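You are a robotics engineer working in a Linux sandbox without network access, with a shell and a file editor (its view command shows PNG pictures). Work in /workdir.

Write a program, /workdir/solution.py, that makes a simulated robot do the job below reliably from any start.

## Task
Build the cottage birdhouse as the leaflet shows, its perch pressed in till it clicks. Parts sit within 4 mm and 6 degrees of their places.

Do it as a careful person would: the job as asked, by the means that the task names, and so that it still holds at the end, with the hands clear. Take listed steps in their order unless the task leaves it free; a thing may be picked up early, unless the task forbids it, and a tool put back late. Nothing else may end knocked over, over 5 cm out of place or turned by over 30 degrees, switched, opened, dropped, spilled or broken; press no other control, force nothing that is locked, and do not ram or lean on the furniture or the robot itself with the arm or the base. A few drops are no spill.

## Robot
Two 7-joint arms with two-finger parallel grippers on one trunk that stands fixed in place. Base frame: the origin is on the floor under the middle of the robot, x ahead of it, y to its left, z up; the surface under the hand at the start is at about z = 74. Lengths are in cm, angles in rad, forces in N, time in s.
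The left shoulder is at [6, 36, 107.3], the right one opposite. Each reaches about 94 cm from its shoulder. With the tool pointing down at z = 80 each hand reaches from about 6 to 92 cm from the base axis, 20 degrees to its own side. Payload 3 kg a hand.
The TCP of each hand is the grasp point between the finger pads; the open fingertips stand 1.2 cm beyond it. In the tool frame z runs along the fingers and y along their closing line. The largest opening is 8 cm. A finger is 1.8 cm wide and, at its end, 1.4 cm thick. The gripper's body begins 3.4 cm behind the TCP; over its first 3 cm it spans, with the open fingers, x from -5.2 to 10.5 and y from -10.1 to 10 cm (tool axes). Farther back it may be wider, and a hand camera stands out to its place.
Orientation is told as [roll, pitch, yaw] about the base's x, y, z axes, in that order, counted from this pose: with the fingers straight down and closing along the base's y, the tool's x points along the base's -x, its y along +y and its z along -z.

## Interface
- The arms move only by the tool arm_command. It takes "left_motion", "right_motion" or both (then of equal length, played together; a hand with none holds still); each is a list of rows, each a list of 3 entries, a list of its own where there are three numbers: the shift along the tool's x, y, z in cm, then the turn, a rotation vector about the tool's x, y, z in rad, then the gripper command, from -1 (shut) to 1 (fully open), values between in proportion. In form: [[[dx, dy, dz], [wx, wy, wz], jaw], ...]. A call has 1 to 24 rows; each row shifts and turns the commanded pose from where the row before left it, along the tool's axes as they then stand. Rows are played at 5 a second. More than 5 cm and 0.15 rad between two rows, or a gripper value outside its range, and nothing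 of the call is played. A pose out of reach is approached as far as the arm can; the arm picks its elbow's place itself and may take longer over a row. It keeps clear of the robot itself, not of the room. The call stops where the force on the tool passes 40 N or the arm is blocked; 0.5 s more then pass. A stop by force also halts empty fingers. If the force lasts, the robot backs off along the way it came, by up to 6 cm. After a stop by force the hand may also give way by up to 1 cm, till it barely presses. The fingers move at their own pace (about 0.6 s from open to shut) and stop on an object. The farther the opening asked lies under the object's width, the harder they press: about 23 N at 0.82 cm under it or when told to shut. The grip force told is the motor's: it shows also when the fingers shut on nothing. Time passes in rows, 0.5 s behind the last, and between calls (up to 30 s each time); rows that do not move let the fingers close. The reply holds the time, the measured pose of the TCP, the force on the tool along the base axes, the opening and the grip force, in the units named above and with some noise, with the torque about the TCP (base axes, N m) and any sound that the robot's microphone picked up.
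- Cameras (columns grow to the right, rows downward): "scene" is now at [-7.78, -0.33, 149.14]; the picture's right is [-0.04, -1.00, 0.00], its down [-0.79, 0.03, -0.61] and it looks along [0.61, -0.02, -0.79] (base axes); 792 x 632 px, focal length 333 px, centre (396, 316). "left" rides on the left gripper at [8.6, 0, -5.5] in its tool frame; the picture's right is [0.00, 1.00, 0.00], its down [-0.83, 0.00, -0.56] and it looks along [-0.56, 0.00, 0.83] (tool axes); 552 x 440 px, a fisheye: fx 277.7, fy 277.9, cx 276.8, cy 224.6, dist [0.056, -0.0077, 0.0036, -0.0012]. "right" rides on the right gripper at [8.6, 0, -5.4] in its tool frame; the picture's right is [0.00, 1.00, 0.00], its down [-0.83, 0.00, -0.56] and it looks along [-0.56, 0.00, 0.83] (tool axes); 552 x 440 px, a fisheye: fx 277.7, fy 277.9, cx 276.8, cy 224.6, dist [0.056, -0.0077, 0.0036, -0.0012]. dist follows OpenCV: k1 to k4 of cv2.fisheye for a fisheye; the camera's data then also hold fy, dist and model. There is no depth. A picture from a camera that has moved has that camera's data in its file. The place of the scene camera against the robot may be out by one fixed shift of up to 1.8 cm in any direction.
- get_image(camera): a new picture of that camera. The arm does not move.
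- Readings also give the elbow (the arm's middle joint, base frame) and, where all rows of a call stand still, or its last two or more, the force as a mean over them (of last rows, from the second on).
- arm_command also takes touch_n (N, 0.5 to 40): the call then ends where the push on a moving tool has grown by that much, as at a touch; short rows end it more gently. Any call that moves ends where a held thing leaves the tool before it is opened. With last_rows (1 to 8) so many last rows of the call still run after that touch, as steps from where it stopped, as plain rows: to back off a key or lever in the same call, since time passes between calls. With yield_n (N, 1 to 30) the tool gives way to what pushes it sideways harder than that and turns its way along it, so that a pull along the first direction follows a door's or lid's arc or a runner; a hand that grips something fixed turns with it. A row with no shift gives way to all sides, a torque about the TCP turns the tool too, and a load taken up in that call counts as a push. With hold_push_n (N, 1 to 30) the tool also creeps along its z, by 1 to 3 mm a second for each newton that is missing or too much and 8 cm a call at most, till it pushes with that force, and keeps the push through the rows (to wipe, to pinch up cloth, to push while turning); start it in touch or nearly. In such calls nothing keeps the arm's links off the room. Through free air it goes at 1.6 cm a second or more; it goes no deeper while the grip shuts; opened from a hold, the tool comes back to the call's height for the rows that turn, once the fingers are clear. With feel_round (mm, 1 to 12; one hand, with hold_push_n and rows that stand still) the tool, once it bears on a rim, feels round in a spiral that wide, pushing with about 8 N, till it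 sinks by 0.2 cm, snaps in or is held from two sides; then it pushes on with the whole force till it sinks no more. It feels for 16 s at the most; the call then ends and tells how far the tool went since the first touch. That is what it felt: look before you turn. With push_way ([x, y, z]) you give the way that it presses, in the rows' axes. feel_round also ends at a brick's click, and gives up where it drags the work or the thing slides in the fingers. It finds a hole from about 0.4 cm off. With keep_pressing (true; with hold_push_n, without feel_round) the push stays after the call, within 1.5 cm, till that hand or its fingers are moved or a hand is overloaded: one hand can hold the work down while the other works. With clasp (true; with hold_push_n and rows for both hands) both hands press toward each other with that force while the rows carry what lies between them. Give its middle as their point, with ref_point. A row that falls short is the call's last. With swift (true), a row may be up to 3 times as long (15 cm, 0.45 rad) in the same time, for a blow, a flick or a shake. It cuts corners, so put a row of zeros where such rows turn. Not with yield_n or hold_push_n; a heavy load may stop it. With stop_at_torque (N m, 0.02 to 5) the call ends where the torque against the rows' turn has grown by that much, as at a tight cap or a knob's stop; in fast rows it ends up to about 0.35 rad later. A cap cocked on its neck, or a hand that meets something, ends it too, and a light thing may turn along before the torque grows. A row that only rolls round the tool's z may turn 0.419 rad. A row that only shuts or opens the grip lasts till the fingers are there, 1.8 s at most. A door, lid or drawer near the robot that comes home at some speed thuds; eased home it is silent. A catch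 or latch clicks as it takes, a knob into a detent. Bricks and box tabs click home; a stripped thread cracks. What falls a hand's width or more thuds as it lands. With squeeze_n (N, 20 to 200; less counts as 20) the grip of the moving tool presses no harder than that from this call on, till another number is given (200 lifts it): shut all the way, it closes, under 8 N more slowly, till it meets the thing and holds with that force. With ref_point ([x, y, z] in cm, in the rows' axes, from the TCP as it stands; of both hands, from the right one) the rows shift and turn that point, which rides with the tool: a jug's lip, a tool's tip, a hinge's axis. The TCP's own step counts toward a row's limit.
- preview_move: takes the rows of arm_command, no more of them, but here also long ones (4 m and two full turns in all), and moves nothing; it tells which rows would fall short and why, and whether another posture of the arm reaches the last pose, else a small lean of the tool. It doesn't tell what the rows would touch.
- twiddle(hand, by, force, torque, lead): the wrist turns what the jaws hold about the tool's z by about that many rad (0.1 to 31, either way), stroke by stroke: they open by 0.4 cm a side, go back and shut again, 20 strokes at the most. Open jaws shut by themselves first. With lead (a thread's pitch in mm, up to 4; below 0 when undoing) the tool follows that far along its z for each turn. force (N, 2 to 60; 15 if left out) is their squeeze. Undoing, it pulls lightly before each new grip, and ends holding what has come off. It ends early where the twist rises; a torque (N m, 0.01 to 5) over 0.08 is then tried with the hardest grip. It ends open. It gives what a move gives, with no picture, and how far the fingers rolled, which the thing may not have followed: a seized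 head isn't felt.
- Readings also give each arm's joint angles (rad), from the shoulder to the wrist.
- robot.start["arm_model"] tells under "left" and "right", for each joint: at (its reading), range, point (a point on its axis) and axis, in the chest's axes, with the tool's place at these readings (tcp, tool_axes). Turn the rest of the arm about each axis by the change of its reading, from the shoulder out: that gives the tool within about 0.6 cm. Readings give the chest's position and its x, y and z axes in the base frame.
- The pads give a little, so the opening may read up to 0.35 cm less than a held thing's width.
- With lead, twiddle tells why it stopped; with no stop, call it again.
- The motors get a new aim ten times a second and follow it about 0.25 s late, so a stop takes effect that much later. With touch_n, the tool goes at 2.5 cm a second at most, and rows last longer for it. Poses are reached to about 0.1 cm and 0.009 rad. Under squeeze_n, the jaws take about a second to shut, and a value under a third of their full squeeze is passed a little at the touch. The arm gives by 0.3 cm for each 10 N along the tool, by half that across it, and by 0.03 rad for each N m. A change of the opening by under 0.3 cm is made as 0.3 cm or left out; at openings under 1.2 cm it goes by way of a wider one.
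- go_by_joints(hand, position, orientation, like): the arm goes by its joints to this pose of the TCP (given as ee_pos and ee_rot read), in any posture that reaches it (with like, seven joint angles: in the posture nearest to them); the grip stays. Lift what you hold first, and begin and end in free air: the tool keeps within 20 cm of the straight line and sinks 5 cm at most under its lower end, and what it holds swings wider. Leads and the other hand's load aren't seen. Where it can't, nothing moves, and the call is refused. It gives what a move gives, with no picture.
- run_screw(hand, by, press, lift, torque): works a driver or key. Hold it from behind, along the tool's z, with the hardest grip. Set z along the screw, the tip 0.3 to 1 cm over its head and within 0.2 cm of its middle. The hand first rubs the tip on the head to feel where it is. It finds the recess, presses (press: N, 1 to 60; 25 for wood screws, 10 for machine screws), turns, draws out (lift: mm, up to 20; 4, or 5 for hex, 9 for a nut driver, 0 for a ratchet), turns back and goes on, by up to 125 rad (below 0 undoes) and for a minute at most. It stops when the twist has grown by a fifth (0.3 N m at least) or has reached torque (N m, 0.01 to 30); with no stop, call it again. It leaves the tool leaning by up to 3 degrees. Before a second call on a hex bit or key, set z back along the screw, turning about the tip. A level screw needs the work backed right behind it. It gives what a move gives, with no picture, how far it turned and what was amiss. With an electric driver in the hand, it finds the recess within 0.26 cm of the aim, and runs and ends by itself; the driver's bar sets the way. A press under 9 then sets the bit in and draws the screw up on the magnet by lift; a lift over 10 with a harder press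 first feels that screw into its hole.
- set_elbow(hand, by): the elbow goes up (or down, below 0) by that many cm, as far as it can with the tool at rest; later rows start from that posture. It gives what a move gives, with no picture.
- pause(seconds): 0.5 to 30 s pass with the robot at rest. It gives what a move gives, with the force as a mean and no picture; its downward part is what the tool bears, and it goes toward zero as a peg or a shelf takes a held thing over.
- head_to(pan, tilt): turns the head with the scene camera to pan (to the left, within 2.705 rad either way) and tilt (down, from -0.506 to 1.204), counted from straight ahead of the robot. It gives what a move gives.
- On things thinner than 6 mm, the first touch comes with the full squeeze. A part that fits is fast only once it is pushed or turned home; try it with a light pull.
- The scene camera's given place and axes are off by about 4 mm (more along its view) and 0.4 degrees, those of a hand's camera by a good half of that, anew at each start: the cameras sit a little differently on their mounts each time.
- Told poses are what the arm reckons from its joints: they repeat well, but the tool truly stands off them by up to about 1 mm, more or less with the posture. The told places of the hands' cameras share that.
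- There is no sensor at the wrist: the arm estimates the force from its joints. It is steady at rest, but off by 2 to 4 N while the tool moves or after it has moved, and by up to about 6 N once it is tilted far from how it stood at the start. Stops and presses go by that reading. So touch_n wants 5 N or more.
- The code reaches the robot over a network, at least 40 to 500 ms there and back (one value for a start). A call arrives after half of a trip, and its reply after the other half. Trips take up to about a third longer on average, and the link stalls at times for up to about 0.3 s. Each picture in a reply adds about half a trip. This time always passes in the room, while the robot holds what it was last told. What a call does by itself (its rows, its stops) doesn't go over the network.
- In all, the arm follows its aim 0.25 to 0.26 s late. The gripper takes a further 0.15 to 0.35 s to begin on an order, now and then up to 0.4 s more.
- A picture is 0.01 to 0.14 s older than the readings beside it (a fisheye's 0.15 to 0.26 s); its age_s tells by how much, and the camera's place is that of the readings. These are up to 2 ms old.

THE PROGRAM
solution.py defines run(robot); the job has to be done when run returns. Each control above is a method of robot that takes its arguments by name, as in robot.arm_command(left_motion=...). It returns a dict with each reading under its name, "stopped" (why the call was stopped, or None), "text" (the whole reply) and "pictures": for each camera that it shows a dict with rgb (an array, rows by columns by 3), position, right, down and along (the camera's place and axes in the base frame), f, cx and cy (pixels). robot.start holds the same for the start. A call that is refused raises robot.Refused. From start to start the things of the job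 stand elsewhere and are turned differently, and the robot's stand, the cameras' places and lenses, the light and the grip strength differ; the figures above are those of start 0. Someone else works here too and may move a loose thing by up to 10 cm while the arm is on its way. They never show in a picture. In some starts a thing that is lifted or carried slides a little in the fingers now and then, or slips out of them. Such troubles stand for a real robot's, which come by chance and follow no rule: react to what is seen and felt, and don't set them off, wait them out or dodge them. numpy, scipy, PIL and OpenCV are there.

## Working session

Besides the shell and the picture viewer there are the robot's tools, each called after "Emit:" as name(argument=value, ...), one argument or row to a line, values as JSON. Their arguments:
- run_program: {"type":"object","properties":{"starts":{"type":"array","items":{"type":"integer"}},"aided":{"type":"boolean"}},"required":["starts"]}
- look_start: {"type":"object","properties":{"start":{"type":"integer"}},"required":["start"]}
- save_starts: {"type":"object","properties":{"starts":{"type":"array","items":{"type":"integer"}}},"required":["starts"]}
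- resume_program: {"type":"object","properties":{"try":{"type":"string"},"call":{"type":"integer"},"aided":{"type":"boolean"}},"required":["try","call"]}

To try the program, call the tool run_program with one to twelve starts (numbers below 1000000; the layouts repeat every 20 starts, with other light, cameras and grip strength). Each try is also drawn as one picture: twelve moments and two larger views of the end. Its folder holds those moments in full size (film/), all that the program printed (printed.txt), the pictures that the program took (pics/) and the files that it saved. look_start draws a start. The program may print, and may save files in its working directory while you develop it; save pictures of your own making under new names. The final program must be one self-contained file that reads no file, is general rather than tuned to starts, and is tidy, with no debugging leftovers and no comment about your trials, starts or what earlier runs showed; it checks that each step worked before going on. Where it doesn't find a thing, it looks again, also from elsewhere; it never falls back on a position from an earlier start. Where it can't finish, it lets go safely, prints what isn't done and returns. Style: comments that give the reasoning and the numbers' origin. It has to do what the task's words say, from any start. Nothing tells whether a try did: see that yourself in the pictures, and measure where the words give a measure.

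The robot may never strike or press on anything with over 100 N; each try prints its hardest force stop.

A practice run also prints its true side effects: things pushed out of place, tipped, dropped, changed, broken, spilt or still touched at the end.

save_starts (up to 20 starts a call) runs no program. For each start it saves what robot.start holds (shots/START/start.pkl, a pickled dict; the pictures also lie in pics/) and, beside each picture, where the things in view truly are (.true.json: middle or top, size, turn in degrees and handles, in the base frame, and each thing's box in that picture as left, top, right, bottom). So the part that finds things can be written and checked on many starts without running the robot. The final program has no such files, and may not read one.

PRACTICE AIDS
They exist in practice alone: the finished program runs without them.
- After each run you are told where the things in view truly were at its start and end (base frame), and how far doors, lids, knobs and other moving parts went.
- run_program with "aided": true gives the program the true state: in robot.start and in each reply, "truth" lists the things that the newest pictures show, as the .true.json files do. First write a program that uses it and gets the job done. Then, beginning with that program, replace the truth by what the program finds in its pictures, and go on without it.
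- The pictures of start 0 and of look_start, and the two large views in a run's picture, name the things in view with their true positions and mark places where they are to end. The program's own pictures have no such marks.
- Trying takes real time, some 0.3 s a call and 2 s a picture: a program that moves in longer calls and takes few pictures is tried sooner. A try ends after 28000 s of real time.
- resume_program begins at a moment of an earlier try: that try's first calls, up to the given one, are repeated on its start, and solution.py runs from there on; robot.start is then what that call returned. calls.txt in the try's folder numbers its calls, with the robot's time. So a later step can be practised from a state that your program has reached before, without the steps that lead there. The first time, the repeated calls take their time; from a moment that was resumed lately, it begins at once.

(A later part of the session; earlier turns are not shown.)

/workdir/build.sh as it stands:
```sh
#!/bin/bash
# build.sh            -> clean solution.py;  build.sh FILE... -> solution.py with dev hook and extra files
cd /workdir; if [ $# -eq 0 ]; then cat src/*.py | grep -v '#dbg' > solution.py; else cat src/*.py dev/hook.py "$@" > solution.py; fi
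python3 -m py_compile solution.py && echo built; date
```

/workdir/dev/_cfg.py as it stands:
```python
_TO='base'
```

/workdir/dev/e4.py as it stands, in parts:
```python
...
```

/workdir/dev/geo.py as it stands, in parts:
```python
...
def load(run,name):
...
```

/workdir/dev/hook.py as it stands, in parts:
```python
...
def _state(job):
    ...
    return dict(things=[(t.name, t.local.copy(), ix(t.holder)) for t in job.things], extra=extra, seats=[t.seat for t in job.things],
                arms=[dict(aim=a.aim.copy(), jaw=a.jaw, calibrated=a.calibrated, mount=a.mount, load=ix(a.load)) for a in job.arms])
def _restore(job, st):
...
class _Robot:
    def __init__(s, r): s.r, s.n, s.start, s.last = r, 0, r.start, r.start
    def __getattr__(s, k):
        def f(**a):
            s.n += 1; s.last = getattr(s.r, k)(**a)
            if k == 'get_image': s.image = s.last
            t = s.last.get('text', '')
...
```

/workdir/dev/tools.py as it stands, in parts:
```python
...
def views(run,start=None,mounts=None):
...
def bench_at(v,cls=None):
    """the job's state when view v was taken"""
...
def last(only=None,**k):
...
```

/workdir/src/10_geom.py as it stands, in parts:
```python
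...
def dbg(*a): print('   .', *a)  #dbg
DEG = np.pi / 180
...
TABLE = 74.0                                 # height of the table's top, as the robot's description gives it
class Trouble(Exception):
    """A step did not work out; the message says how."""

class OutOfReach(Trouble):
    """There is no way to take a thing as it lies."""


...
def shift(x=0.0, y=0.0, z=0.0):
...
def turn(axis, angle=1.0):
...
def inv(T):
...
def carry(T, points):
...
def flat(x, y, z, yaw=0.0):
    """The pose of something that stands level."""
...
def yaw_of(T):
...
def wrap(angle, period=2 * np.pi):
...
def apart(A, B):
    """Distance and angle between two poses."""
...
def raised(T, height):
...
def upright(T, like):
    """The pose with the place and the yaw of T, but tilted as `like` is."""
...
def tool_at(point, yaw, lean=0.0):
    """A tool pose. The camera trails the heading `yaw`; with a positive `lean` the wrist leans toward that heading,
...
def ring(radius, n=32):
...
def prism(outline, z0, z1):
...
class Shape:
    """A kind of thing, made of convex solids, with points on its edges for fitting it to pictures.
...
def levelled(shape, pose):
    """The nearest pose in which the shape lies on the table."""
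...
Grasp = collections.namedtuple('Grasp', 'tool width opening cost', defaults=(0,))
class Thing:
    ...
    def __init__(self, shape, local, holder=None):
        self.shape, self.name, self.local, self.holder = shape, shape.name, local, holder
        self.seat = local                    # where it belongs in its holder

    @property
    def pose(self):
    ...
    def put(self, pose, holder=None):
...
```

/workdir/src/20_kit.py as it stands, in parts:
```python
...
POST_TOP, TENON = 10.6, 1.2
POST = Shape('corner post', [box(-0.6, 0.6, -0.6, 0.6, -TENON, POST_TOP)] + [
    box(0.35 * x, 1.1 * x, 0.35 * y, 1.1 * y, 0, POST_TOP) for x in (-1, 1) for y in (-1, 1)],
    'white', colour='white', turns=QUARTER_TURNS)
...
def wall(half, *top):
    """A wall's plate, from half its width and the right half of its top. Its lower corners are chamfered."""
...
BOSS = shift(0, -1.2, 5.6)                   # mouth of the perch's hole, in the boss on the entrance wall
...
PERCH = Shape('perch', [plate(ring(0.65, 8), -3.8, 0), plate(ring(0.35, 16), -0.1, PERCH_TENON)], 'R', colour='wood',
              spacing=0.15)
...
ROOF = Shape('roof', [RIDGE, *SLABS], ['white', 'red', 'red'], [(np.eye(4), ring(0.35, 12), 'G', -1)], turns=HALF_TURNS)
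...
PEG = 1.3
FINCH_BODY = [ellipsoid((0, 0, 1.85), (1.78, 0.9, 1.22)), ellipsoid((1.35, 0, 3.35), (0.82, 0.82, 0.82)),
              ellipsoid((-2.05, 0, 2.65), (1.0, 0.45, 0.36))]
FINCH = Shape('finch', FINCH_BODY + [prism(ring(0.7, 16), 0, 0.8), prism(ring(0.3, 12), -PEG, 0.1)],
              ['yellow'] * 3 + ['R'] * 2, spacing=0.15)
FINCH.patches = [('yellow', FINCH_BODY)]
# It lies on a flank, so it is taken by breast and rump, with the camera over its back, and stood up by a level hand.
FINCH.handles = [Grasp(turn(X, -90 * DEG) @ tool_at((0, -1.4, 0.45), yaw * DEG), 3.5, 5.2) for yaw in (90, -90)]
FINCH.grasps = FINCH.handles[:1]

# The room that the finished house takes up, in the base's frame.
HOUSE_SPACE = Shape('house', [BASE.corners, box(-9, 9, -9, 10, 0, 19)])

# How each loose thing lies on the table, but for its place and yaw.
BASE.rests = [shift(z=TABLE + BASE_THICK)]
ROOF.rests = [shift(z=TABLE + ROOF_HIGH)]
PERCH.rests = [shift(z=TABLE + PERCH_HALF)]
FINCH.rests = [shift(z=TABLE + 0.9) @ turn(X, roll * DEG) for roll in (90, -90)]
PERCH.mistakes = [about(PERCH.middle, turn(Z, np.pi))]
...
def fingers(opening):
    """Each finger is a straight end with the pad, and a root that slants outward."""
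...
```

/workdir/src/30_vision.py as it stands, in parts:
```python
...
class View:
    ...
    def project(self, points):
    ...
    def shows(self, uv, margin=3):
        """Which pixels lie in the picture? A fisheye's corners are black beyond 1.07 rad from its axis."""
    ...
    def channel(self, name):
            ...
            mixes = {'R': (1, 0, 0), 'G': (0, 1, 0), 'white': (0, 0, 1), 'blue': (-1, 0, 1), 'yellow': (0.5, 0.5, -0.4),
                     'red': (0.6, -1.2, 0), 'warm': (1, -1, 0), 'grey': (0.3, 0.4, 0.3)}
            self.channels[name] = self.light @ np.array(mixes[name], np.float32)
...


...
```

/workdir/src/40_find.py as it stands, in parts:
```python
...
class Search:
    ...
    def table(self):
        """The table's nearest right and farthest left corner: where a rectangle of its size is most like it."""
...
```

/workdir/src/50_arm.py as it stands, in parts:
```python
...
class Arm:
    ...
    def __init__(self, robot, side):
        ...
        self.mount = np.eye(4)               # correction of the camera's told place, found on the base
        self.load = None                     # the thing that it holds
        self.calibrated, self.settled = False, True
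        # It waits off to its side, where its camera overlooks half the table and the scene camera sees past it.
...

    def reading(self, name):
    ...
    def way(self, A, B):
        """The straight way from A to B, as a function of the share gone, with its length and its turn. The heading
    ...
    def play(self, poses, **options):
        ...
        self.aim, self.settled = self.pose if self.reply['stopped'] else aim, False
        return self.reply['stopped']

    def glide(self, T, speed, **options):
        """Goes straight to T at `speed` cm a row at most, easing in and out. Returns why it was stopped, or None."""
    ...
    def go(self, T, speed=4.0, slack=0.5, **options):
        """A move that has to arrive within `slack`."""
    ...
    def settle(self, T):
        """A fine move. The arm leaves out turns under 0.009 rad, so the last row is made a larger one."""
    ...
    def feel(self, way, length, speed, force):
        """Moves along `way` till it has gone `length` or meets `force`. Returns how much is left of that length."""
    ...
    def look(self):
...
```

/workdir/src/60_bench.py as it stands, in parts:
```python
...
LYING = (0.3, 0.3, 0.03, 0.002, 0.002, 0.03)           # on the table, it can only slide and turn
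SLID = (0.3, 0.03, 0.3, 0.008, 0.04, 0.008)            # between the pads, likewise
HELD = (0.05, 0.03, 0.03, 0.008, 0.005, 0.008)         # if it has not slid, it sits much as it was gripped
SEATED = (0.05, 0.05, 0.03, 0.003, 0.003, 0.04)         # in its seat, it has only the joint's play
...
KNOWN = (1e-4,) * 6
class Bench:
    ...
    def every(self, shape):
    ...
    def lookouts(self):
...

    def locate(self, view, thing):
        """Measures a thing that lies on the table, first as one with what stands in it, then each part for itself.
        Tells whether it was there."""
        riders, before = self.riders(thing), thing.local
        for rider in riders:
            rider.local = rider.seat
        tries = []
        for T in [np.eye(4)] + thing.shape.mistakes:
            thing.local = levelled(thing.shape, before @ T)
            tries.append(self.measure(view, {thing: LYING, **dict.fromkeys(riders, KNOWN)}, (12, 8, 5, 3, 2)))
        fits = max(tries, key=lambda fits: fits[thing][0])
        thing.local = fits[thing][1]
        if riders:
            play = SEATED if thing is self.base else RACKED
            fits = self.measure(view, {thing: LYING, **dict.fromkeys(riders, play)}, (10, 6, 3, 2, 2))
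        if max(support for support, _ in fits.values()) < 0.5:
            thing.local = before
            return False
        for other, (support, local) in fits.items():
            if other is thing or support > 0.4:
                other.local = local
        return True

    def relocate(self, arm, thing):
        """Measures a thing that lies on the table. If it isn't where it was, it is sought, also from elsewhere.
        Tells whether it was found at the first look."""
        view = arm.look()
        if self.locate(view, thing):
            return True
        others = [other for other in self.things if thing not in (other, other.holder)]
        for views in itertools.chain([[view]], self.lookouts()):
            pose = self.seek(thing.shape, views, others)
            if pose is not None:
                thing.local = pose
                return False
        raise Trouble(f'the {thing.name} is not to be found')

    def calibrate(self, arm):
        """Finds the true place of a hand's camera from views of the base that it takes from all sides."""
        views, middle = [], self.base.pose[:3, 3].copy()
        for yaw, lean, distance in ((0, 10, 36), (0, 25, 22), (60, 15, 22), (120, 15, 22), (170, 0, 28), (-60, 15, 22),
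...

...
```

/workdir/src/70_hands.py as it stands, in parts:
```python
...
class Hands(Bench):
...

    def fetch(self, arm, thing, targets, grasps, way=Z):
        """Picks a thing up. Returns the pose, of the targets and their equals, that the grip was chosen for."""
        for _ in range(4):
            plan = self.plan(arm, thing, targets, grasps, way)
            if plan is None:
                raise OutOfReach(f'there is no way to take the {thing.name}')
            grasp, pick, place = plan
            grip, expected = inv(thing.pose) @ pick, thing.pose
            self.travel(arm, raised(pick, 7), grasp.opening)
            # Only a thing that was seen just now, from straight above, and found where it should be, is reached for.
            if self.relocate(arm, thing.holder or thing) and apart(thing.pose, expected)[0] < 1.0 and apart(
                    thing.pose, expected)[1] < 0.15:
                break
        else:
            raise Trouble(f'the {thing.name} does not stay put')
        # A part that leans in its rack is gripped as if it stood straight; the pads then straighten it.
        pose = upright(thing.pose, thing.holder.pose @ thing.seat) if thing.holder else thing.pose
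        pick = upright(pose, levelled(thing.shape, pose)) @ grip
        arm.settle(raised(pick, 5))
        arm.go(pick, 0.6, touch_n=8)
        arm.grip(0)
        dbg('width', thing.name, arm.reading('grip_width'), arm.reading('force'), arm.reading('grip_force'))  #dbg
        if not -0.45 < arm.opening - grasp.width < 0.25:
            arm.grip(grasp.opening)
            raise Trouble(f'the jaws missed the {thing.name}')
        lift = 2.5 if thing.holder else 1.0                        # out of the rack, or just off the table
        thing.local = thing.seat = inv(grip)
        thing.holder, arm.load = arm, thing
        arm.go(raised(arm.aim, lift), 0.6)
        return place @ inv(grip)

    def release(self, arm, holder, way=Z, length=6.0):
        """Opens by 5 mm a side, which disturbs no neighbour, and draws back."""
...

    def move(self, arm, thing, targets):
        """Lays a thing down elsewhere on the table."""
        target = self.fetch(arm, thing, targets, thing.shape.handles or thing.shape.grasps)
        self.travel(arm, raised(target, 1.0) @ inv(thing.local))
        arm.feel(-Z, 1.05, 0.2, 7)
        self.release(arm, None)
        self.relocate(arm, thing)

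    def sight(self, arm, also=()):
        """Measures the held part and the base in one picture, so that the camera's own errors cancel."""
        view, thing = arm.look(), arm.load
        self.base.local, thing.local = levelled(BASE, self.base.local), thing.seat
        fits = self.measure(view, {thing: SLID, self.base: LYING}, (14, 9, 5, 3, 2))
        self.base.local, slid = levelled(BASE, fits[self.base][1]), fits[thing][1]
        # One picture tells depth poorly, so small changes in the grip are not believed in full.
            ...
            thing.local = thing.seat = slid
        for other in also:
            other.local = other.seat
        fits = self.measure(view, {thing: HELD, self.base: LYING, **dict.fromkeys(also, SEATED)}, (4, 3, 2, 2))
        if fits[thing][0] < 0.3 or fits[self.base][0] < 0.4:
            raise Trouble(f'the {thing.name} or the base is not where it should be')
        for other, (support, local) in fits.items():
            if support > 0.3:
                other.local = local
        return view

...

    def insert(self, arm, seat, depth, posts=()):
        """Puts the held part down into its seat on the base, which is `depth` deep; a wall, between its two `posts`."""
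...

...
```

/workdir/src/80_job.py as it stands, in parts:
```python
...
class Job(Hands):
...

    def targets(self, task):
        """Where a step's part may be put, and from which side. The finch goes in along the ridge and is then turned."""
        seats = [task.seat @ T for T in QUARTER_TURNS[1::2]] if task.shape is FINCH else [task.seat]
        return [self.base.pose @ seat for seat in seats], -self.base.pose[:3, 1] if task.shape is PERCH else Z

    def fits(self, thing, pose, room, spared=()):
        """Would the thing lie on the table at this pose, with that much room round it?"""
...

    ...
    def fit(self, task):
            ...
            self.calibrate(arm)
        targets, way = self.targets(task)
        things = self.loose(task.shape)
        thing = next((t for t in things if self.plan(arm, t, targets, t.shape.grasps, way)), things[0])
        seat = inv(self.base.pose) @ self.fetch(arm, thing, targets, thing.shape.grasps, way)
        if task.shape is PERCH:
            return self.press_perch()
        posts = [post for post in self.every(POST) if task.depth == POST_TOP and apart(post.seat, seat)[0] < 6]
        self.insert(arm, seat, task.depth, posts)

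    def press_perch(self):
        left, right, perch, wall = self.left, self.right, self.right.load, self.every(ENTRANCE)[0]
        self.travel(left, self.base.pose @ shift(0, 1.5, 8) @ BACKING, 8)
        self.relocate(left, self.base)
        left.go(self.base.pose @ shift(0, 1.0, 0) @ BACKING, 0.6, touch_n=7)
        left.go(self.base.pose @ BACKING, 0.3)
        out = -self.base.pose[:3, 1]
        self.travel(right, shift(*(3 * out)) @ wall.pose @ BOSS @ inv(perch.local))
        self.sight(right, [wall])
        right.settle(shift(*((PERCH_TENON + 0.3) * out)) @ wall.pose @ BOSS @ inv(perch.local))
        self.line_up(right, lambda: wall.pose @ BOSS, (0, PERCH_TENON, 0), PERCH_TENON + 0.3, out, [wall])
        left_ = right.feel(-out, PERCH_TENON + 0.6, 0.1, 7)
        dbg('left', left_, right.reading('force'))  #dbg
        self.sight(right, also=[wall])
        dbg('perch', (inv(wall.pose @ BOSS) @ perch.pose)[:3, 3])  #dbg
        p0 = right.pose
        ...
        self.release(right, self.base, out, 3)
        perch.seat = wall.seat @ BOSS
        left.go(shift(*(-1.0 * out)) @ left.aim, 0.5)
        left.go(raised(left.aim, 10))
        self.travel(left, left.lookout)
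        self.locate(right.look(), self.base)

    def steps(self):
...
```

Emit:
run_program(
  starts=[43],
  aided=true,
)

```text
start 43: the program ran to its end; ended at 152 s after 108 calls; force stops 0; side effects: bh bird is still touched; picture: runs/019_start43/film.png
truly, at the start (base frame, cm): birdhouse base middle [61.3, -14.0, 75.1], turned 91.0 degrees; nest plug middle [52.1, -34.3, 75.5], turned -153.0 degrees; seed cake middle [54.2, -54.2, 75.5], turned 38.0 degrees; corner post middle [46.3, 34.1, 80.8], turned -107.0 degrees; corner post middle [51.9, 32.4, 80.8], turned -107.0 degrees; corner post middle [57.4, 30.7, 80.8], turned -107.0 degrees; corner post middle [63.0, 29.0, 80.8], turned -107.0 degrees; window wall middle [46.9, 15.5, 80.3], turned -104.0 degrees; window wall middle [52.8, 14.0, 80.3], turned -104.0 degrees; entrance wall middle [58.1, 12.7, 82.9], turned -104.0 degrees; gable wall middle [64.1, 11.2, 82.9], turned -104.0 degrees; picket fence middle [38.0, -33.7, 77.4], turned -89.0 degrees; picket fence middle [43.2, -33.7, 77.4], turned -89.0 degrees; birdhouse roof middle [69.2, -41.6, 79.0], turned -162.0 degrees; carved finch middle [43.9, -3.1, 74.9], turned -100.0 degrees; perch middle [39.7, -13.0, 74.6], turned -79.0 degrees
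truly, at the end (base frame, cm): birdhouse base middle [61.3, -14.0, 75.1], turned 91.0 degrees; nest plug middle [52.1, -34.3, 75.5], turned -153.0 degrees; seed cake middle [54.2, -54.2, 75.5], turned 38.0 degrees; corner post middle [46.3, 34.1, 80.8], turned -107.0 degrees; corner post middle [51.9, 32.4, 80.8], turned -107.0 degrees; corner post middle [57.4, 30.7, 80.8], turned -107.0 degrees; corner post middle [63.0, 29.0, 80.8], turned -107.0 degrees; window wall middle [46.9, 15.5, 80.3], turned -104.0 degrees; window wall middle [52.8, 14.0, 80.3], turned -104.0 degrees; entrance wall middle [58.1, 12.7, 82.9], turned -104.0 degrees; gable wall middle [64.1, 11.2, 82.9], turned -104.0 degrees; picket fence middle [38.0, -33.7, 77.4], turned -89.0 degrees; picket fence middle [43.2, -33.7, 77.4], turned -89.0 degrees; birdhouse roof middle [69.2, -41.6, 79.0], turned -162.0 degrees; carved finch middle [56.9, -5.8, 101.4], turned -90.0 degrees; perch middle [39.7, -13.0, 74.6], turned -79.0 degrees
== survey call 0 clock 0.0 0.0 cpu 1
== base call 9 clock 8.4 9.6 cpu 9
   . fit 2 | base 1.00 -0.37 -0.32 -0.07 r 0 3 3
   . calib right [-0.089 -0.09  -0.056  0.    -0.    -0.001 -0.103 -0.109 -0.04  -0.005  0.     0.001] [1. 1. 1. 1. 1. 1. 1.]
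try 3.7 0 0 (np.float64(-1.7042510484327518), np.float64(0.7476325568686364)) 2.8085288948312055 True
   . fit 9 | finch 0.73 -0.30 -0.27 -0.01 r 0 0 -4
closed 0.0 25.9 [-0.2  0.   1.2]
   . fit 10 | finch 0.23 0.10 -0.25 0.00 r 0 0 -20
try 2.8 0 0 (np.float64(-2.291360314266572), np.float64(0.7140823685724923)) 2.774896239579409 True
   . fit 11 | finch 0.76 -0.00 -0.01 -0.01 r 0 0 0
closed 4.71 33.1 [-0.6 -0.1  1.9]
   . fit 12 | finch 0.75 -0.17 -0.17 -0.00 r 0 0 16
try 2.1 0 0 (np.float64(-2.2619545134517307), np.float64(0.6998479992652346)) 2.591610236680505 True
   . fit 13 | finch 0.76 0.01 -0.03 -0.01 r 0 0 -2
closed 4.65 32.9 [-0.5  0.7  2. ]
   . fit 14 | finch 0.78 -0.15 -0.20 -0.01 r 0 0 19
try 2.8 0 45 (np.float64(0.5910951479856159), np.float64(1.004944660978844)) 1.3113368015236802 True
   . fit 15 | finch 0.82 -0.01 -0.02 -0.01 r 0 0 3
closed 4.68 32.8 [-2.6  0.2  1.9]
   . fit 16 | finch 0.55 -0.04 0.23 0.18 r 24 2 13
(np.float64(1.9296073758730259), np.float64(0.42658711431931884)) True
   . fit 17 | finch 0.45 -0.04 0.22 0.19 r 15 -50 6
4.69 [ 0.276  0.726  0.213  1.133  0.222  1.998 -2.637]
== seed cake call 107 clock 19.2 150.6 cpu 11
```

```bash
cd /workdir && cat > /tmp/a.py <<'E'
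exec(open('dev/tools.py').read())
vs=views(19,43); ims=[]
for v in vs[16:18]:
    b=bench_at(v); f=b.every(FINCH)[0]
    b.measure(v,{f:(.3,.3,.3,.1,.1,.1)},(8,5,3,2)); ims.append(cv2.resize(last(k=400,pad=30),(400,400)))
ims.append(cv2.resize(cv2.rotate(v.rgb[:,:,::-1].astype('uint8'),cv2.ROTATE_180),(500,400)))
cv2.imwrite('view/a.png',np.hstack(ims))
E
python3 /tmp/a.py
```

```text
   . fit 16 | finch 0.55 -0.04 0.23 0.18 r 24 2 13
   . fit 17 | finch 0.45 -0.04 0.22 0.19 r 15 -50 6
```

View /workdir/view/a.png

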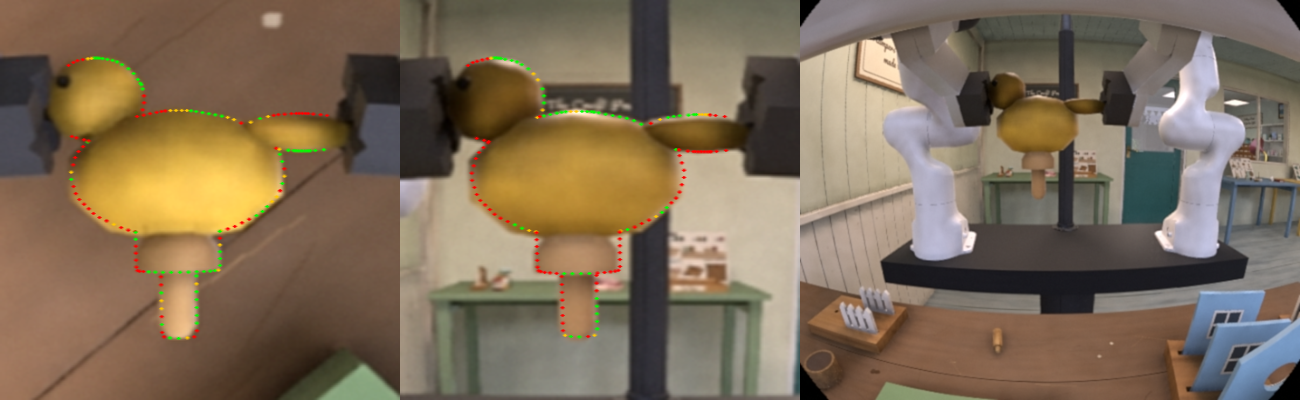

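```bash
cd /workdir && cat > dev/ed.py <<'E'
def sub(f,a,b,n=1):
    f='/workdir/src/'+[x for x in __import__('os').listdir('/workdir/src') if x.startswith(f)][0]
    s=open(f).read(); assert s.count(a)>=1,(f,a); open(f,'w').write(s.replace(a,b,n))
def cut(f,a,z,b):
    """replace from the start of a up to (not including) z"""
    f='/workdir/src/'+[x for x in __import__('os').listdir('/workdir/src') if x.startswith(f)][0]
    s=open(f).read(); i=s.index(a); j=len(s) if z is None else s.index(z,i); open(f,'w').write(s[:i]+b+s[j:])
E
python3 - <<'E'
exec(open('dev/ed.py').read())
sub('10','''class OutOfReach(Trouble):''','''class Dropped(Trouble):
    """A thing has slipped out of the fingers."""


class OutOfReach(Trouble):''')
sub('10',"        self.seat = local                    # where it belongs in its holder\n","""        self.seat = local                    # where it belongs in its holder
        self.origin = self.goal = None       # once it is picked up: its last holder and seat, and its pose to be
""")
cut('20',"FINCH = Shape(","# The room that",'''FINCH = Shape('finch', FINCH_BODY + [prism(ring(0.7, 16), 0, 0.8), prism(ring(0.3, 12), -PEG, 0.1)],
              ['yellow unblue'] * 3 + ['R unblue'] * 2, spacing=0.15)
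FINCH.patches = [('yellow', FINCH_BODY)]
# It lies on a flank and is held from head to tail, at its longest: the jaws squeeze it out if they are 5 mm off that.
# A hand that leans toward its back by 45 degrees has it upright when it leans the other way.
ON_FLANK = [turn(X, roll * DEG) for roll in (90, -90)]
FINCH.grasps = [Grasp(shift(-0.35, 0, 2.45) @ inv(T) @ tool_at((0, -0.2 * side, 0.7), -90 * side * DEG, 45 * DEG), 4.75, 6.4)
                for T, side in zip(ON_FLANK, (1, -1))]
FINCH.handles = [Grasp(shift(-0.35, 0, 2.45) @ inv(T) @ tool_at((0, 0, 0.45), yaw * DEG), 4.75, 6.4)
                 for T in ON_FLANK for yaw in (90, -90)]

''')
sub('20',"[shift(z=TABLE + 0.9) @ turn(X, roll * DEG) for roll in (90, -90)]","[shift(z=TABLE + 0.9) @ T for T in ON_FLANK]")
sub('30',"'warm': (1, -1, 0), 'grey'","'warm': (1, -1, 0), 'unblue': (0, 0, -1), 'grey'")
sub('50',"""        self.load = None                     # the thing that it holds
""","""        self.load, self.width = None, 0.0    # the thing that it holds, and the opening that this leaves
""")
sub('50',"""False
        return self.reply['stopped']
""","""False
        if self.load and ('left the tool' in (self.reply['stopped'] or '') or self.opening < self.width - 0.45):
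            raise Dropped(f'the {self.load.name} has slipped out of the fingers')
        return self.reply['stopped']
""")
cut('60',"    def locate(self, view, thing):","    def calibrate(",'''    def locate(self, view, thing):
        """Measures a thing that lies on the table, first as one with what stands in it, then each part for itself.
        Returns those of them that the picture shows."""
        riders, before = self.riders(thing), thing.local
        for rider in riders:
            rider.local = rider.seat
        tries = []
        for T in [np.eye(4)] + thing.shape.mistakes:
            thing.local = levelled(thing.shape, before @ T)
            tries.append(self.measure(view, {thing: LYING, **dict.fromkeys(riders, KNOWN)}, (12, 8, 5, 3, 2)))
        fits = max(tries, key=lambda fits: fits[thing][0])
        thing.local = fits[thing][1]
        if riders:
            play = SEATED if thing is self.base else RACKED
            fits = self.measure(view, {thing: LYING, **dict.fromkeys(riders, play)}, (10, 6, 3, 2, 2))
        if max(support for support, _ in fits.values()) < 0.5:
            thing.local = before
            return []
        seen = [other for other in fits if other is thing or fits[other][0] > 0.4]
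        for other in seen:
            other.local = fits[other][1]
        return seen

    def relocate(self, arm, thing):
        """Measures a thing, and its rack if it has one. If it isn't where it was, it is sought, also from elsewhere.
        Tells whether it was found at the first look."""
        view = arm.look()
        seen = self.locate(view, thing.holder or thing)
        if thing in seen:
            return True
        lost = thing if seen else thing.holder or thing
        others = [other for other in self.things if lost not in (other, other.holder)]
        for views in itertools.chain([[view]], self.lookouts()):
            pose = self.seek(lost.shape, views, others)
            if pose is not None:
                lost.put(pose)
                return False
        raise Trouble(f'the {lost.name} is not to be found')

''')
cut('70',"    def fetch(self","    def release(",'''    def fetch(self, arm, thing, targets, grasps, way=Z):
        """Picks a thing up. Its `goal` is then the pose, of the targets and their equals, that the grip is meant for."""
        for _ in range(5):
            plan = self.plan(arm, thing, targets, grasps, way)
            if plan is None:
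                raise OutOfReach(f'there is no way to take the {thing.name}')
            grasp, pick, place = plan
            grip, expected = inv(thing.pose) @ pick, thing.pose
            self.travel(arm, raised(pick, 7), grasp.opening)
            # Only a thing that was seen just now, from straight above, and found where it should be, is reached for.
            if self.relocate(arm, thing) and np.less(apart(thing.pose, expected), (1.0, 0.15)).all():
                break
        else:
            raise Trouble(f'the {thing.name} does not stay put')
        # A part that leans in its rack is gripped as if it stood straight; the pads then straighten it.
        pick = upright(thing.pose, thing.holder.pose @ thing.seat if thing.holder else levelled(thing.shape, thing.pose)) @ grip
        arm.settle(raised(pick, 5))
        arm.go(pick, 0.6, touch_n=8)
        arm.grip(0)
        dbg('width', thing.name, arm.reading('grip_width'), arm.reading('force'), arm.reading('grip_force'))  #dbg
        if not -0.45 < arm.opening - grasp.width < 0.25:
            arm.grip(grasp.opening)
            raise Trouble(f'the jaws missed the {thing.name}')
        lift = 2.5 if thing.holder else 1.0                        # out of the rack, or just off the table
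        thing.origin = thing.holder, thing.seat if thing.holder else thing.local
        thing.local = thing.seat = inv(grip)
        thing.holder, thing.goal, arm.load, arm.width = arm, place @ inv(grip), thing, arm.opening
        arm.go(raised(arm.aim, lift), 0.6)

''')
cut('70',"    def move(self","    def sight(",'''    def move(self, arm, thing, targets):
        """Lays a thing down elsewhere on the table."""
        if arm.load is None:
            self.fetch(arm, thing, targets, thing.shape.handles or thing.shape.grasps)
        self.travel(arm, raised(thing.goal, 1.0) @ inv(thing.local))
        arm.feel(-Z, 1.05, 0.2, 7)
        self.release(arm, None)
        self.relocate(arm, thing)

''')
sub('70',"""        fits = self.measure(view, {thing: SLID, self.base: LYING}, (14, 9, 5, 3, 2))
""","""        for other in also:
            other.local = other.seat
        fits = self.measure(view, {thing: SLID, self.base: LYING, **dict.fromkeys(also, KNOWN)}, (14, 9, 5, 3, 2))
""")
sub('70',"""        for other in also:
            other.local = other.seat
        fits = self.measure(view, {thing: HELD""","""        fits = self.measure(view, {thing: HELD""")
sub('70',"fits[self.base][0] < 0.4:","max(fits[other][0] for other in (self.base, *also)) < 0.4:")
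sub('70',"""            if support > 0.3:
""","""            if support > 0.3 or other is self.base:
""")
cut('70',"    def insert(self",None,'''    def insert(self, arm, seat, depth, hosts=()):
        """Puts the held part down into its seat, which is `depth` deep. `hosts` are the parts that take it, if not the
        base: the two posts for a wall, the roof for the finch."""
        thing = arm.load
        tip = (0, 0, thing.shape.corners[:, 2].min())

        def aim():
            if len(hosts) != 2:
                return hosts[0].pose @ inv(hosts[0].seat) @ seat if hosts else self.base.pose @ seat
            a, b = (carry(post.pose, (0, 0, POST_TOP)) for post in hosts)
            yaw = yaw_of(self.base.pose @ seat)
            return flat(*(a + b)[:2] / 2, self.base.pose[2, 3], yaw + wrap(np.arctan2(*(b - a)[1::-1]) - yaw, np.pi))

        self.travel(arm, raised(self.base.pose @ seat, depth + 2.5) @ inv(thing.local))
        self.sight(arm, hosts)
        arm.settle(raised(aim(), depth + 0.4) @ inv(thing.local))
        first = min(depth, 1.6)
        for x, y in NUDGES:
            self.line_up(arm, lambda: aim() @ shift(x, y), tip, depth + 0.4, Z, hosts)
            left = arm.feel(-Z, first + 0.5, 0.12, 7)
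            dbg('left', round(left, 2), arm.reading('force'))  #dbg
            if left < 0.4:
                break
            arm.go(raised(arm.aim, first + 0.5 - left), 0.5)
        else:
            raise Trouble(f'the {thing.name} does not go in')
        if depth > first:
            left = arm.feel(-Z, depth - first + left - 0.5, 0.4, 8)
            left = arm.feel(-Z, 0.5 + left, 0.12, 7)
            dbg('left', round(left, 2), arm.reading('force'))  #dbg
        self.release(arm, self.base)
        dbg('rel', (inv(seat) @ thing.local)[:3, 3])  #dbg

    def confirm(self, arm, thing, seat):
        """Looks whether a part that has left the hand sits in its seat. If not, it will be sought where it came from."""
        thing.holder, thing.local, thing.seat, arm.load = self.base, seat, seat, None
        if thing not in self.locate(arm.look(), self.base):
            thing.holder, thing.seat = thing.origin
            thing.local = thing.seat
            raise Trouble(f'the {thing.name} is not in its place')
''')
cut('80',"    def targets(self","    def fits(",'''    def targets(self, task):
        """Where a step's part is to go, and from which side."""
        return [self.base.pose @ task.seat], -self.base.pose[:3, 1] if task.shape is PERCH else Z

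''')
cut('80',"        targets, way = self.targets(task)\n        things = self.loose","    def press_perch",'''        targets, way = self.targets(task)
        if arm.load is None:
            things = self.loose(task.shape)
            thing = next((t for t in things if self.plan(arm, t, targets, t.shape.grasps, way)), things[0])
            try:
                self.fetch(arm, thing, targets, thing.shape.grasps, way)
            except OutOfReach:
                if thing.holder is None and thing.shape.handles:
                    self.set_aside(thing, self.base.pose)
                raise
        thing = arm.load
        seat = min((task.seat @ T for T in thing.shape.turns), key=lambda T: apart(self.base.pose @ T, thing.goal)[1])
        hosts = self.every(ROOF) if task.shape is FINCH else [
            post for post in self.every(POST) if task.depth == POST_TOP and apart(post.seat, seat)[0] < 6]
        try:
            if task.shape is PERCH:
                self.press_perch()
            else:
                self.insert(arm, seat, task.depth, hosts)
        except Dropped as trouble:           # it may have dropped right into its seat
            print(trouble)
        self.confirm(arm, thing, seat)

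''')
sub('80',"""        perch.seat = wall.seat @ BOSS
""","")
sub('80',"""        self.locate(right.look(), self.base)
""","")
s=open('src/80_job.py').read()
s+='''
    def recover(self):
        """After a trouble: what has slipped out is taken to be back where it came from, and the hands are raised."""
        for arm in self.arms:
            thing = arm.load
            if thing and arm.opening < arm.width - 0.45:
                (thing.holder, thing.seat), arm.load = thing.origin, None
                thing.local = thing.seat
            if arm.pose[2, 3] < TABLE + 25:
                arm.glide(raised(arm.aim, 5), 1.0, touch_n=10)

    def work(self, steps):
        for k, (name, action) in enumerate(steps):
            for _ in range(4):
                try:
                    action()
                    break
                except (Trouble, self.robot.Refused) as trouble:
                    print(f'{name}: {trouble}')
                    self.recover()
            else:
                print('Not done:', ', '.join(name for name, _ in steps[k:]))
                return
'''
open('src/80_job.py','w').write(s)
E
sed -i "s/calibrated=a.calibrated, mount/calibrated=a.calibrated, width=a.width, mount/; s/if k == 'get_image': s.image = s.last/if k == 'get_image': s.image = s.last/; s/    def __getattr__(s, k):/    def __getattr__(s, k):\n        if k == 'Refused': return s.r.Refused/" dev/hook.py
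python3 dev/mk.py -t perch dev/e4.py
```

```text
built
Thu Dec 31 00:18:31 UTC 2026
```

Emit:
run_program(
  starts=[40,43],
  aided=true,
)

```text
start 40: the program ran to its end; ended at 962 s after 700 calls; force stops 0; side effects: none; picture: runs/020_start40/film.png
truly, at the start (base frame, cm): birdhouse base middle [65.3, 2.4, 75.1], turned -2.0 degrees; nest plug middle [36.4, -45.1, 75.5], turned 44.0 degrees; seed cake middle [32.3, -13.9, 75.5], turned -149.0 degrees; corner post middle [35.7, 41.5, 80.8], turned -107.0 degrees; corner post middle [41.3, 39.8, 80.8], turned -107.0 degrees; corner post middle [46.8, 38.0, 80.8], turned -107.0 degrees; corner post middle [52.3, 36.3, 80.8], turned -107.0 degrees; window wall middle [31.3, 20.7, 80.3], turned -89.0 degrees; window wall middle [37.3, 20.9, 80.3], turned -89.0 degrees; entrance wall middle [42.8, 20.9, 82.9], turned -89.0 degrees; gable wall middle [49.0, 21.1, 82.9], turned -89.0 degrees; picket fence middle [34.3, -27.7, 77.4], turned -98.0 degrees; picket fence middle [39.5, -28.5, 77.4], turned -98.0 degrees; birdhouse roof middle [54.9, -31.1, 79.0], turned 178.0 degrees; carved finch middle [43.6, -6.1, 74.9], turned 55.0 degrees; perch middle [43.1, -13.6, 74.6], turned -100.0 degrees
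truly, at the end (base frame, cm): birdhouse base middle [53.9, 0.1, 75.1], turned -90.0 degrees; nest plug middle [56.5, 0.2, 76.3], turned 99.0 degrees; seed cake middle [46.2, 0.1, 76.3], turned -151.0 degrees; corner post middle [51.4, 5.6, 80.8], turned -180.0 degrees; corner post middle [51.4, -5.4, 80.8], turned -179.0 degrees; corner post middle [61.4, 5.6, 80.8], turned 179.0 degrees; corner post middle [61.5, -5.4, 80.8], turned -180.0 degrees; window wall middle [56.5, -5.4, 81.7], turned -180.0 degrees; window wall middle [56.4, 5.6, 81.7], turned 0.0 degrees; entrance wall middle [50.9, 0.1, 84.3], turned -90.0 degrees; gable wall middle [61.5, 0.2, 84.3], turned -89.0 degrees; picket fence middle [34.3, -27.7, 77.4], turned -98.0 degrees; picket fence middle [39.5, -28.5, 77.4], turned -98.0 degrees; birdhouse roof middle [54.9, -31.1, 79.0], turned 178.0 degrees; carved finch middle [35.7, -3.0, 74.9], turned -36.0 degrees; perch middle [43.1, -13.6, 74.6], turned -100.0 degrees
corner post 0.92 -0.02 0.01 -0.00 r 0 0 -14 | corner post 0.97 -0.02 -0.00 -0.01 r 0 1 0 | corner post 0.75 -0.02 -0.00 -0.01 r 0 0 14 | corner post 1.00 0.00 0.00 -0.00 r 0 0 3 | seed cake 1.00 -0.02 -0.08 0.00 r 0 0 -2 | nest plug 0.88 -0.07 0.04 -0.00 r 0 0 0
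== perch call 415 clock 614.4 564.3 cpu 25
shot 61 [50.2 -0.  81.8] 13 0 -45
shot 62 [50.2 -0.  81.8] 19 35 -35
shot 63 [50.2 -0.  81.8] 19 -30 -35
shot 64 [50.2 -0.  81.8] 17 0 -10
shot 65 [50.2 -0.  81.8] 21 80 -20
skip [ 43.5 -13.6  74.6] 0 25
shot 66 [ 43.5 -13.6  74.6] 14 90 10
shot 67 [ 43.5 -13.6  74.6] 14 0 -10
shot 68 [35.7 -3.  74.9] 20 0 30
shot 69 [35.7 -3.  74.9] 14 90 0
shot 70 [35.7 -3.  74.9] 14 170 0
shot 71 [35.7 -3.  74.9] 14 -60 0
shot 72 [35.7 -3.  74.9] 14 20 -10
perch: the right hand fell 1.7 cm and 0.00 rad short: None
== perch call 488 clock 622.8 708.5 cpu 26
shot 73 [50.2 -0.  81.8] 13 0 -45
shot 74 [50.2 -0.  81.8] 19 35 -35
shot 75 [50.2 -0.  81.8] 19 -30 -35
shot 76 [50.2 -0.  81.8] 17 0 -10
shot 77 [50.2 -0.  81.8] 21 80 -20
skip [ 43.5 -13.6  74.6] 0 25
shot 78 [ 43.5 -13.6  74.6] 14 90 10
shot 79 [ 43.5 -13.6  74.6] 14 0 -10
shot 80 [35.7 -3.  74.9] 20 0 30
shot 81 [35.7 -3.  74.9] 14 90 0
shot 82 [35.7 -3.  74.9] 14 170 0
shot 83 [35.7 -3.  74.9] 14 -60 0
shot 84 [35.7 -3.  74.9] 14 20 -10
perch: the right hand fell 1.7 cm and 0.01 rad short: None
== perch call 558 clock 622.8 792.3 cpu 26
shot 85 [50.2 -0.  81.8] 13 0 -45
shot 86 [50.2 -0.  81.8] 19 35 -35
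shot 87 [50.2 -0.  81.8] 19 -30 -35
shot 88 [50.2 -0.  81.8] 17 0 -10
shot 89 [50.2 -0.  81.8] 21 80 -20
skip [ 43.5 -13.6  74.6] 0 25
shot 90 [ 43.5 -13.6  74.6] 14 90 10
shot 91 [ 43.5 -13.6  74.6] 14 0 -10
shot 92 [35.7 -3.  74.9] 20 0 30
shot 93 [35.7 -3.  74.9] 14 90 0
shot 94 [35.7 -3.  74.9] 14 170 0
shot 95 [35.7 -3.  74.9] 14 -60 0
shot 96 [35.7 -3.  74.9] 14 20 -10
perch: the right hand fell 1.8 cm and 0.01 rad short: None
== perch call 629 clock 622.8 877.4 cpu 27
shot 97 [50.2 -0.  81.8] 13 0 -45
shot 98 [50.2 -0.  81.8] 19 35 -35
shot 99 [50.2 -0.  81.8] 19 -30 -35
shot 100 [50.2 -0.  81.8] 17 0 -10
shot 101 [50.2 -0.  81.8] 21 80 -20
skip [ 43.5 -13.6  74.6] 0 25
shot 102 [ 43.5 -13.6  74.6] 14 90 10
shot 103 [ 43.5 -13.6  74.6] 14 0 -10
shot 104 [35.7 -3.  74.9] 20 0 30
shot 105 [35.7 -3.  74.9] 14 90 0
shot 106 [35.7 -3.  74.9] 14 170 0
shot 107 [35.7 -3.  74.9] 14 -60 0
shot 108 [35.7 -3.  74.9] 14 20 -10
perch: the right hand fell 1.6 cm and 0.01 rad short: None
Not done: perch, picket fence 1

start 43: the program ran to its end; ended at 872 s after 594 calls; force stops 0; side effects: none; picture: runs/020_start43/film.png
truly, at the start (base frame, cm): birdhouse base middle [61.3, -14.0, 75.1], turned 91.0 degrees; nest plug middle [52.1, -34.3, 75.5], turned -153.0 degrees; seed cake middle [54.2, -54.2, 75.5], turned 38.0 degrees; corner post middle [46.3, 34.1, 80.8], turned -107.0 degrees; corner post middle [51.9, 32.4, 80.8], turned -107.0 degrees; corner post middle [57.4, 30.7, 80.8], turned -107.0 degrees; corner post middle [63.0, 29.0, 80.8], turned -107.0 degrees; window wall middle [46.9, 15.5, 80.3], turned -104.0 degrees; window wall middle [52.8, 14.0, 80.3], turned -104.0 degrees; entrance wall middle [58.1, 12.7, 82.9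], turned -104.0 degrees; gable wall middle [64.1, 11.2, 82.9], turned -104.0 degrees; picket fence middle [38.0, -33.7, 77.4], turned -89.0 degrees; picket fence middle [43.2, -33.7, 77.4], turned -89.0 degrees; birdhouse roof middle [69.2, -41.6, 79.0], turned -162.0 degrees; carved finch middle [43.9, -3.1, 74.9], turned -100.0 degrees; perch middle [39.7, -13.0, 74.6], turned -79.0 degrees
truly, at the end (base frame, cm): birdhouse base middle [51.8, -6.0, 75.1], turned -90.0 degrees; nest plug middle [54.3, -6.1, 76.3], turned -81.0 degrees; seed cake middle [44.2, -6.0, 76.3], turned 102.0 degrees; corner post middle [49.3, -0.5, 80.8], turned 180.0 degrees; corner post middle [49.3, -11.5, 80.8], turned -180.0 degrees; corner post middle [59.3, -0.5, 80.8], turned -179.0 degrees; corner post middle [59.3, -11.5, 80.8], turned 180.0 degrees; window wall middle [54.4, -11.5, 81.7], turned 180.0 degrees; window wall middle [54.3, -0.5, 81.7], turned 0.0 degrees; entrance wall middle [48.8, -5.9, 84.3], turned -90.0 degrees; gable wall middle [59.4, -6.0, 84.3], turned -90.0 degrees; picket fence middle [38.0, -33.7, 77.4], turned -89.0 degrees; picket fence middle [43.2, -33.7, 77.4], turned -89.0 degrees; birdhouse roof middle [69.2, -41.6, 79.0], turned -162.0 degrees; carved finch middle [47.7, -50.6, 74.9], turned -54.0 degrees; perch middle [38.5, -58.8, 74.6], turned 100.0 degrees
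 fit 68 | entrance wall 0.97 -0.03 0.00 -0.00 r 0 -3 -4 | base 1.00 0.00 -0.00 0.01 r 0 0 0 | corner post 0.00 0.00 0.00 0.00 r 0 0 0 | corner post 1.00 -0.01 -0.00 -0.00 r 0 0 -3
   . fit 69 | entrance wall 0.99 -0.10 -0.00 -0.17 r 0 4 -2 | base 1.00 -0.01 0.01 0.00 r -1 0 0 | corner post 0.00 0.00 0.00 0.00 r 0 0 0 | corner post 1.00 -0.00 -0.00 -0.00 r 0 0 0
   . fit 69 | entrance wall 0.98 -0.03 0.00 -0.00 r 1 -2 -3 | base 1.00 0.00 -0.00 0.00 r 0 0 0 | corner post 0.00 0.00 0.00 0.00 r 0 0 0 | corner post 1.00 -0.01 -0.00 -0.00 r 0 0 -3
   . line_up [0.09  0.091 0.112] [ 0.004 -0.004  0.002]
   . left 0.01 [ 0.6  1.2 -0.6]
   . left -0.01 [-0.6  1.2  0.4]
   . rel [-0.054 -0.046 -0.112]
   . fit 70 | base 1.00 0.00 0.02 0.00 r -3 0 1 | window wall 0.93 -0.00 0.00 -0.00 r 0 0 0 | window wall 0.78 0.00 -0.00 0.00 r 0 0 0 | entrance wall 0.88 -0.00 -0.00 -0.00 r 0 0 0 | gable wall 0.72 -0.00 0.00 0.00 r 0 0 0 | corner post 0.88 -0.00 0.00 -0.00 r 0 0 0 | corner post 1.00 -0.00 -0.00 -0.00 r 0 0 0 | corner post 0.71 -0.00 0.00 -0.00 r 0 0 0 | corner post 0.98 -0.00 0.00 -0.00 r 0 0 0 | seed cake 1.00 -0.00 0.00 -0.00 r 0 0 0 | nest plug 0.58 0.00 0.00 0.00 r 0 0 0
   . fit 70 | base 1.00 -0.00 -0.01 0.00 r 0 0 0 | window wall 0.95 -0.01 0.00 -0.00 r 0 0 -3 | window wall 1.00 0.02 -0.01 -0.00 r 0 0 0 | entrance wall 0.97 -0.01 -0.00 -0.01 r 0 0 7 | gable wall 0.82 -0.01 0.03 0.01 r -1 0 -3 | corner post 0.86 -0.01 0.00 -0.00 r 0 0 -12 | corner post 0.98 -0.02 -0.01 -0.01 r 0 0 26 | corner post 0.69 -0.02 0.02 -0.01 r 0 0 5 | corner post 1.00 -0.02 0.00 -0.00 r 0 0 -3 | seed cake 0.99 -0.02 0.03 -0.00 r 0 0 0 | nest plug 0.90 0.08 0.03 0.01 r 0 0 0
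== perch call 481 clock 727.3 678.1 cpu 27
shot 71 [48.2 -6.  81.8] 13 0 -45
shot 72 [48.2 -6.  81.8] 19 35 -35
shot 73 [48.2 -6.  81.8] 19 -30 -35
shot 74 [48.2 -6.  81.8] 17 0 -10
shot 75 [48.2 -6.  81.8] 21 80 -20
shot 76 [ 38.3 -58.8  74.6] 14 0 25
shot 77 [ 38.3 -58.8  74.6] 14 90 10
shot 78 [ 38.3 -58.8  74.6] 14 0 -10
shot 79 [ 47.7 -50.5  74.9] 14 0 30
shot 80 [ 47.7 -50.5  74.9] 14 90 0
shot 81 [ 47.7 -50.5  74.9] 14 170 0
shot 82 [ 47.7 -50.5  74.9] 14 -60 0
shot 83 [ 47.7 -50.5  74.9] 14 20 -10
shot 84 [ 37.8 -33.7  77.4] 14 0 -25
shot 85 [ 37.8 -33.7  77.4] 14 60 -10
shot 86 [ 37.8 -33.7  77.4] 17 0 25
shot 87 [ 68.9 -41.5  79. ] 22 -19 -45
shot 88 [ 68.9 -41.5  79. ] 20 -19 -15
shot 89 [ 68.9 -41.5  79. ] 24 70 0
shot 90 [ 68.9 -41.5  79. ] 24 0 30
== picket fence 1 call 593 clock 737.0 870.6 cpu 28
```

```bash
cd /workdir; for s in 40 43; do grep -v " fit \| shot\|^shot\|line_up\|changed by as much\| rel \|^skip" runs/020_start$s/printed.txt | awk '/^== perch/{exit} {print}' | sed 's/^   \. //; s/ clock.*//' | cut -c1-130 | tr '\n' ';' | sed 's/==/\n/g'; echo; done
cat > /tmp/a.py <<'E'
exec(open('dev/tools.py').read())
vs=views(20,43); ims=[]
def crop(v,p,r,k):
    u=v.project(np.array(p,float)).astype(int); im=np.pad(v.rgb[:,:,::-1],((r,r),(r,r),(0,0)))[u[1]:u[1]+2*r,u[0]:u[0]+2*r]
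    return cv2.rotate(cv2.resize(np.clip(im*1.2,0,255).astype('uint8'),(k,k),interpolation=cv2.INTER_CUBIC),cv2.ROTATE_180)
r1=[crop(vs[i],(48.2,-6,81.8),r,320) for i,r in ((71,50),(72,36),(74,40),(75,36))]
r2=[crop(vs[i],(68.9,-41.5,79),r,320) for i,r in ((87,150),(88,150),(89,150))]+[crop(vs[84],(37.8,-33.7,77.4),90,320)]
cv2.imwrite('view/a.png',np.vstack([np.hstack(r1),np.hstack(r2)]))
E
python3 /tmp/a.py
```

```text
 survey call 0;
 base call 9;calib right [ 0.184 -0.165 -0.054  0.001 -0.001 -0.003 -0.063  0.169 -0.184 -0.001 -0.002  0.004] [1. 1. 1. 1. 1. 1. 1.];site [54.  0.] -90 ['finch'];width finch 4.66 [0.2 0.5 1. ] 43.2;width base 6.56 [-2.7 -1.   1.6] 43.1;
 seed cake call 83;width seed cake 2.87 [-1.5  1.5 -2.2] 42.8;left 0.09 [-2.2  0.6  0.4];
 nest plug call 110;width nest plug 4.24 [-1.3  0.   0.3] 42.9;left 0.23 [-3.5 -1.6  5. ];
 corner post 1 call 138;calib left [ 0.023  0.131  0.066  0.001 -0.001  0.004 -0.016  0.141  0.094  0.001 -0.    -0.002] [1.   1.   0.97 0.99 0.98 1.   1.;width corner post 2.2 [ 0.1 -0.4 -1.1] 43.6;left 0.04 [ 1.2 -2.   1.4];
 corner post 2 call 206;width corner post 2.2 [-1.2 -1.8 -0.4] 43.0;left 0.07 [-0.2 -1.5  0.4];
 corner post 3 call 234;width corner post 2.2 [0.2 0.4 1.6] 43.0;left 0.01 [ 0.4 -1.1 -0.9];
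 corner post 4 call 262;width corner post 2.2 [-0.2 -0.5 -0.7] 43.1;left 0.08 [ 0.5 -4.1  0.1];
 gable wall call 290;width gable wall 0.59 [ 0.9 -0.5  0.6] 43.5;left 0.01 [ 1.3  0.4 -1.6];left 0.18 [-0.4 -3.5  3.8];
 window wall 1 call 320;width window wall 0.6 [ 0.7  0.6 -0.9] 43.6;left 0.1 [0.8 0.7 0. ];left 0.21 [ 0.4 -0.9  3.2];
 window wall 2 call 350;width window wall 0.55 [-0.9 -0.5 -1.2] 43.2;left -0.05 [ 0.   0.7 -0.5];left 0.09 [ 0.2 -1.6  1.6];
 entrance wall call 381;width entrance wall 0.6 [-1.2 -0.1 -1.3] 42.7;left 0.01 [ 1.5 -1.9 -0.7];left 0.08 [ 0.9 -1.6 -1.1];

 survey call 0;
 base call 9;calib right [-0.073 -0.076 -0.056  0.001 -0.001  0.002 -0.15  -0.074 -0.036 -0.004  0.002 -0.002] [1. 1. 1. 1. 1. 1. 1.];site [52. -6.] -90 ['finch', 'perch'];width finch 4.67 [-1.8  1.2  0.3] 33.4;width perch 1.17 [-0.9  1.1  1.3] 32.9;width base 6.57 [-2.4  0.4  1. ] 32.7;
 seed cake call 123;width seed cake 2.86 [-1.3  0.6  1.4] 32.8;left 0.15 [-2.1 -1.5  4.1];
 nest plug call 154;width nest plug 4.24 [-0.5  2.5  1.3] 32.7;left 0.11 [-1.9 -0.1  3.7];
 corner post 1 call 190;calib left [ 0.135 -0.176 -0.054 -0.    -0.001  0.006 -0.211 -0.087 -0.157  0.002  0.002 -0.005] [1.   1.   1.   0.99 1.   0.99 1.;width corner post 2.21 [-1.2  1.6 -1.2] 32.8;left 0.0 [-0.5  1.4  0.8];
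 corner post 2 call 259;width corner post 2.21 [-0.4  0.3  0.9] 33.2;left 0.02 [-1.6  1.5 -1.3];
 corner post 3 call 289;width corner post 2.21 [0.  0.6 0.3] 32.9;left 0.02 [ 0.5  1.1 -0.7];
 corner post 4 call 319;width corner post 2.21 [-2.4  0.8 -0.7] 32.7;left 0.02 [0.3 0.6 0.5];
 gable wall call 348;width gable wall 0.58 [-0.4  0.7  0.6] 32.7;left -0.03 [0.1 1.4 0. ];left 0.06 [-0.2  1.2  0.7];
 window wall 1 call 380;width window wall 0.6 [-0.4  0.  -0.6] 33.2;left 0.02 [-0.2  0.3 -0.4];left 0.01 [-1.3  1.3 -0.6];
 window wall 2 call 416;width window wall 0.55 [-1.   1.1  0.3] 33.6;left 0.11 [-0.5 -0.1 -0.2];left 0.22 [2.  0.2 3.2];
 entrance wall call 448;width entrance wall 0.6 [-0.6  1.3  1.6] 32.6;left 0.01 [ 0.6  1.2 -0.6];left -0.01 [-0.6  1.2  0.4];
```

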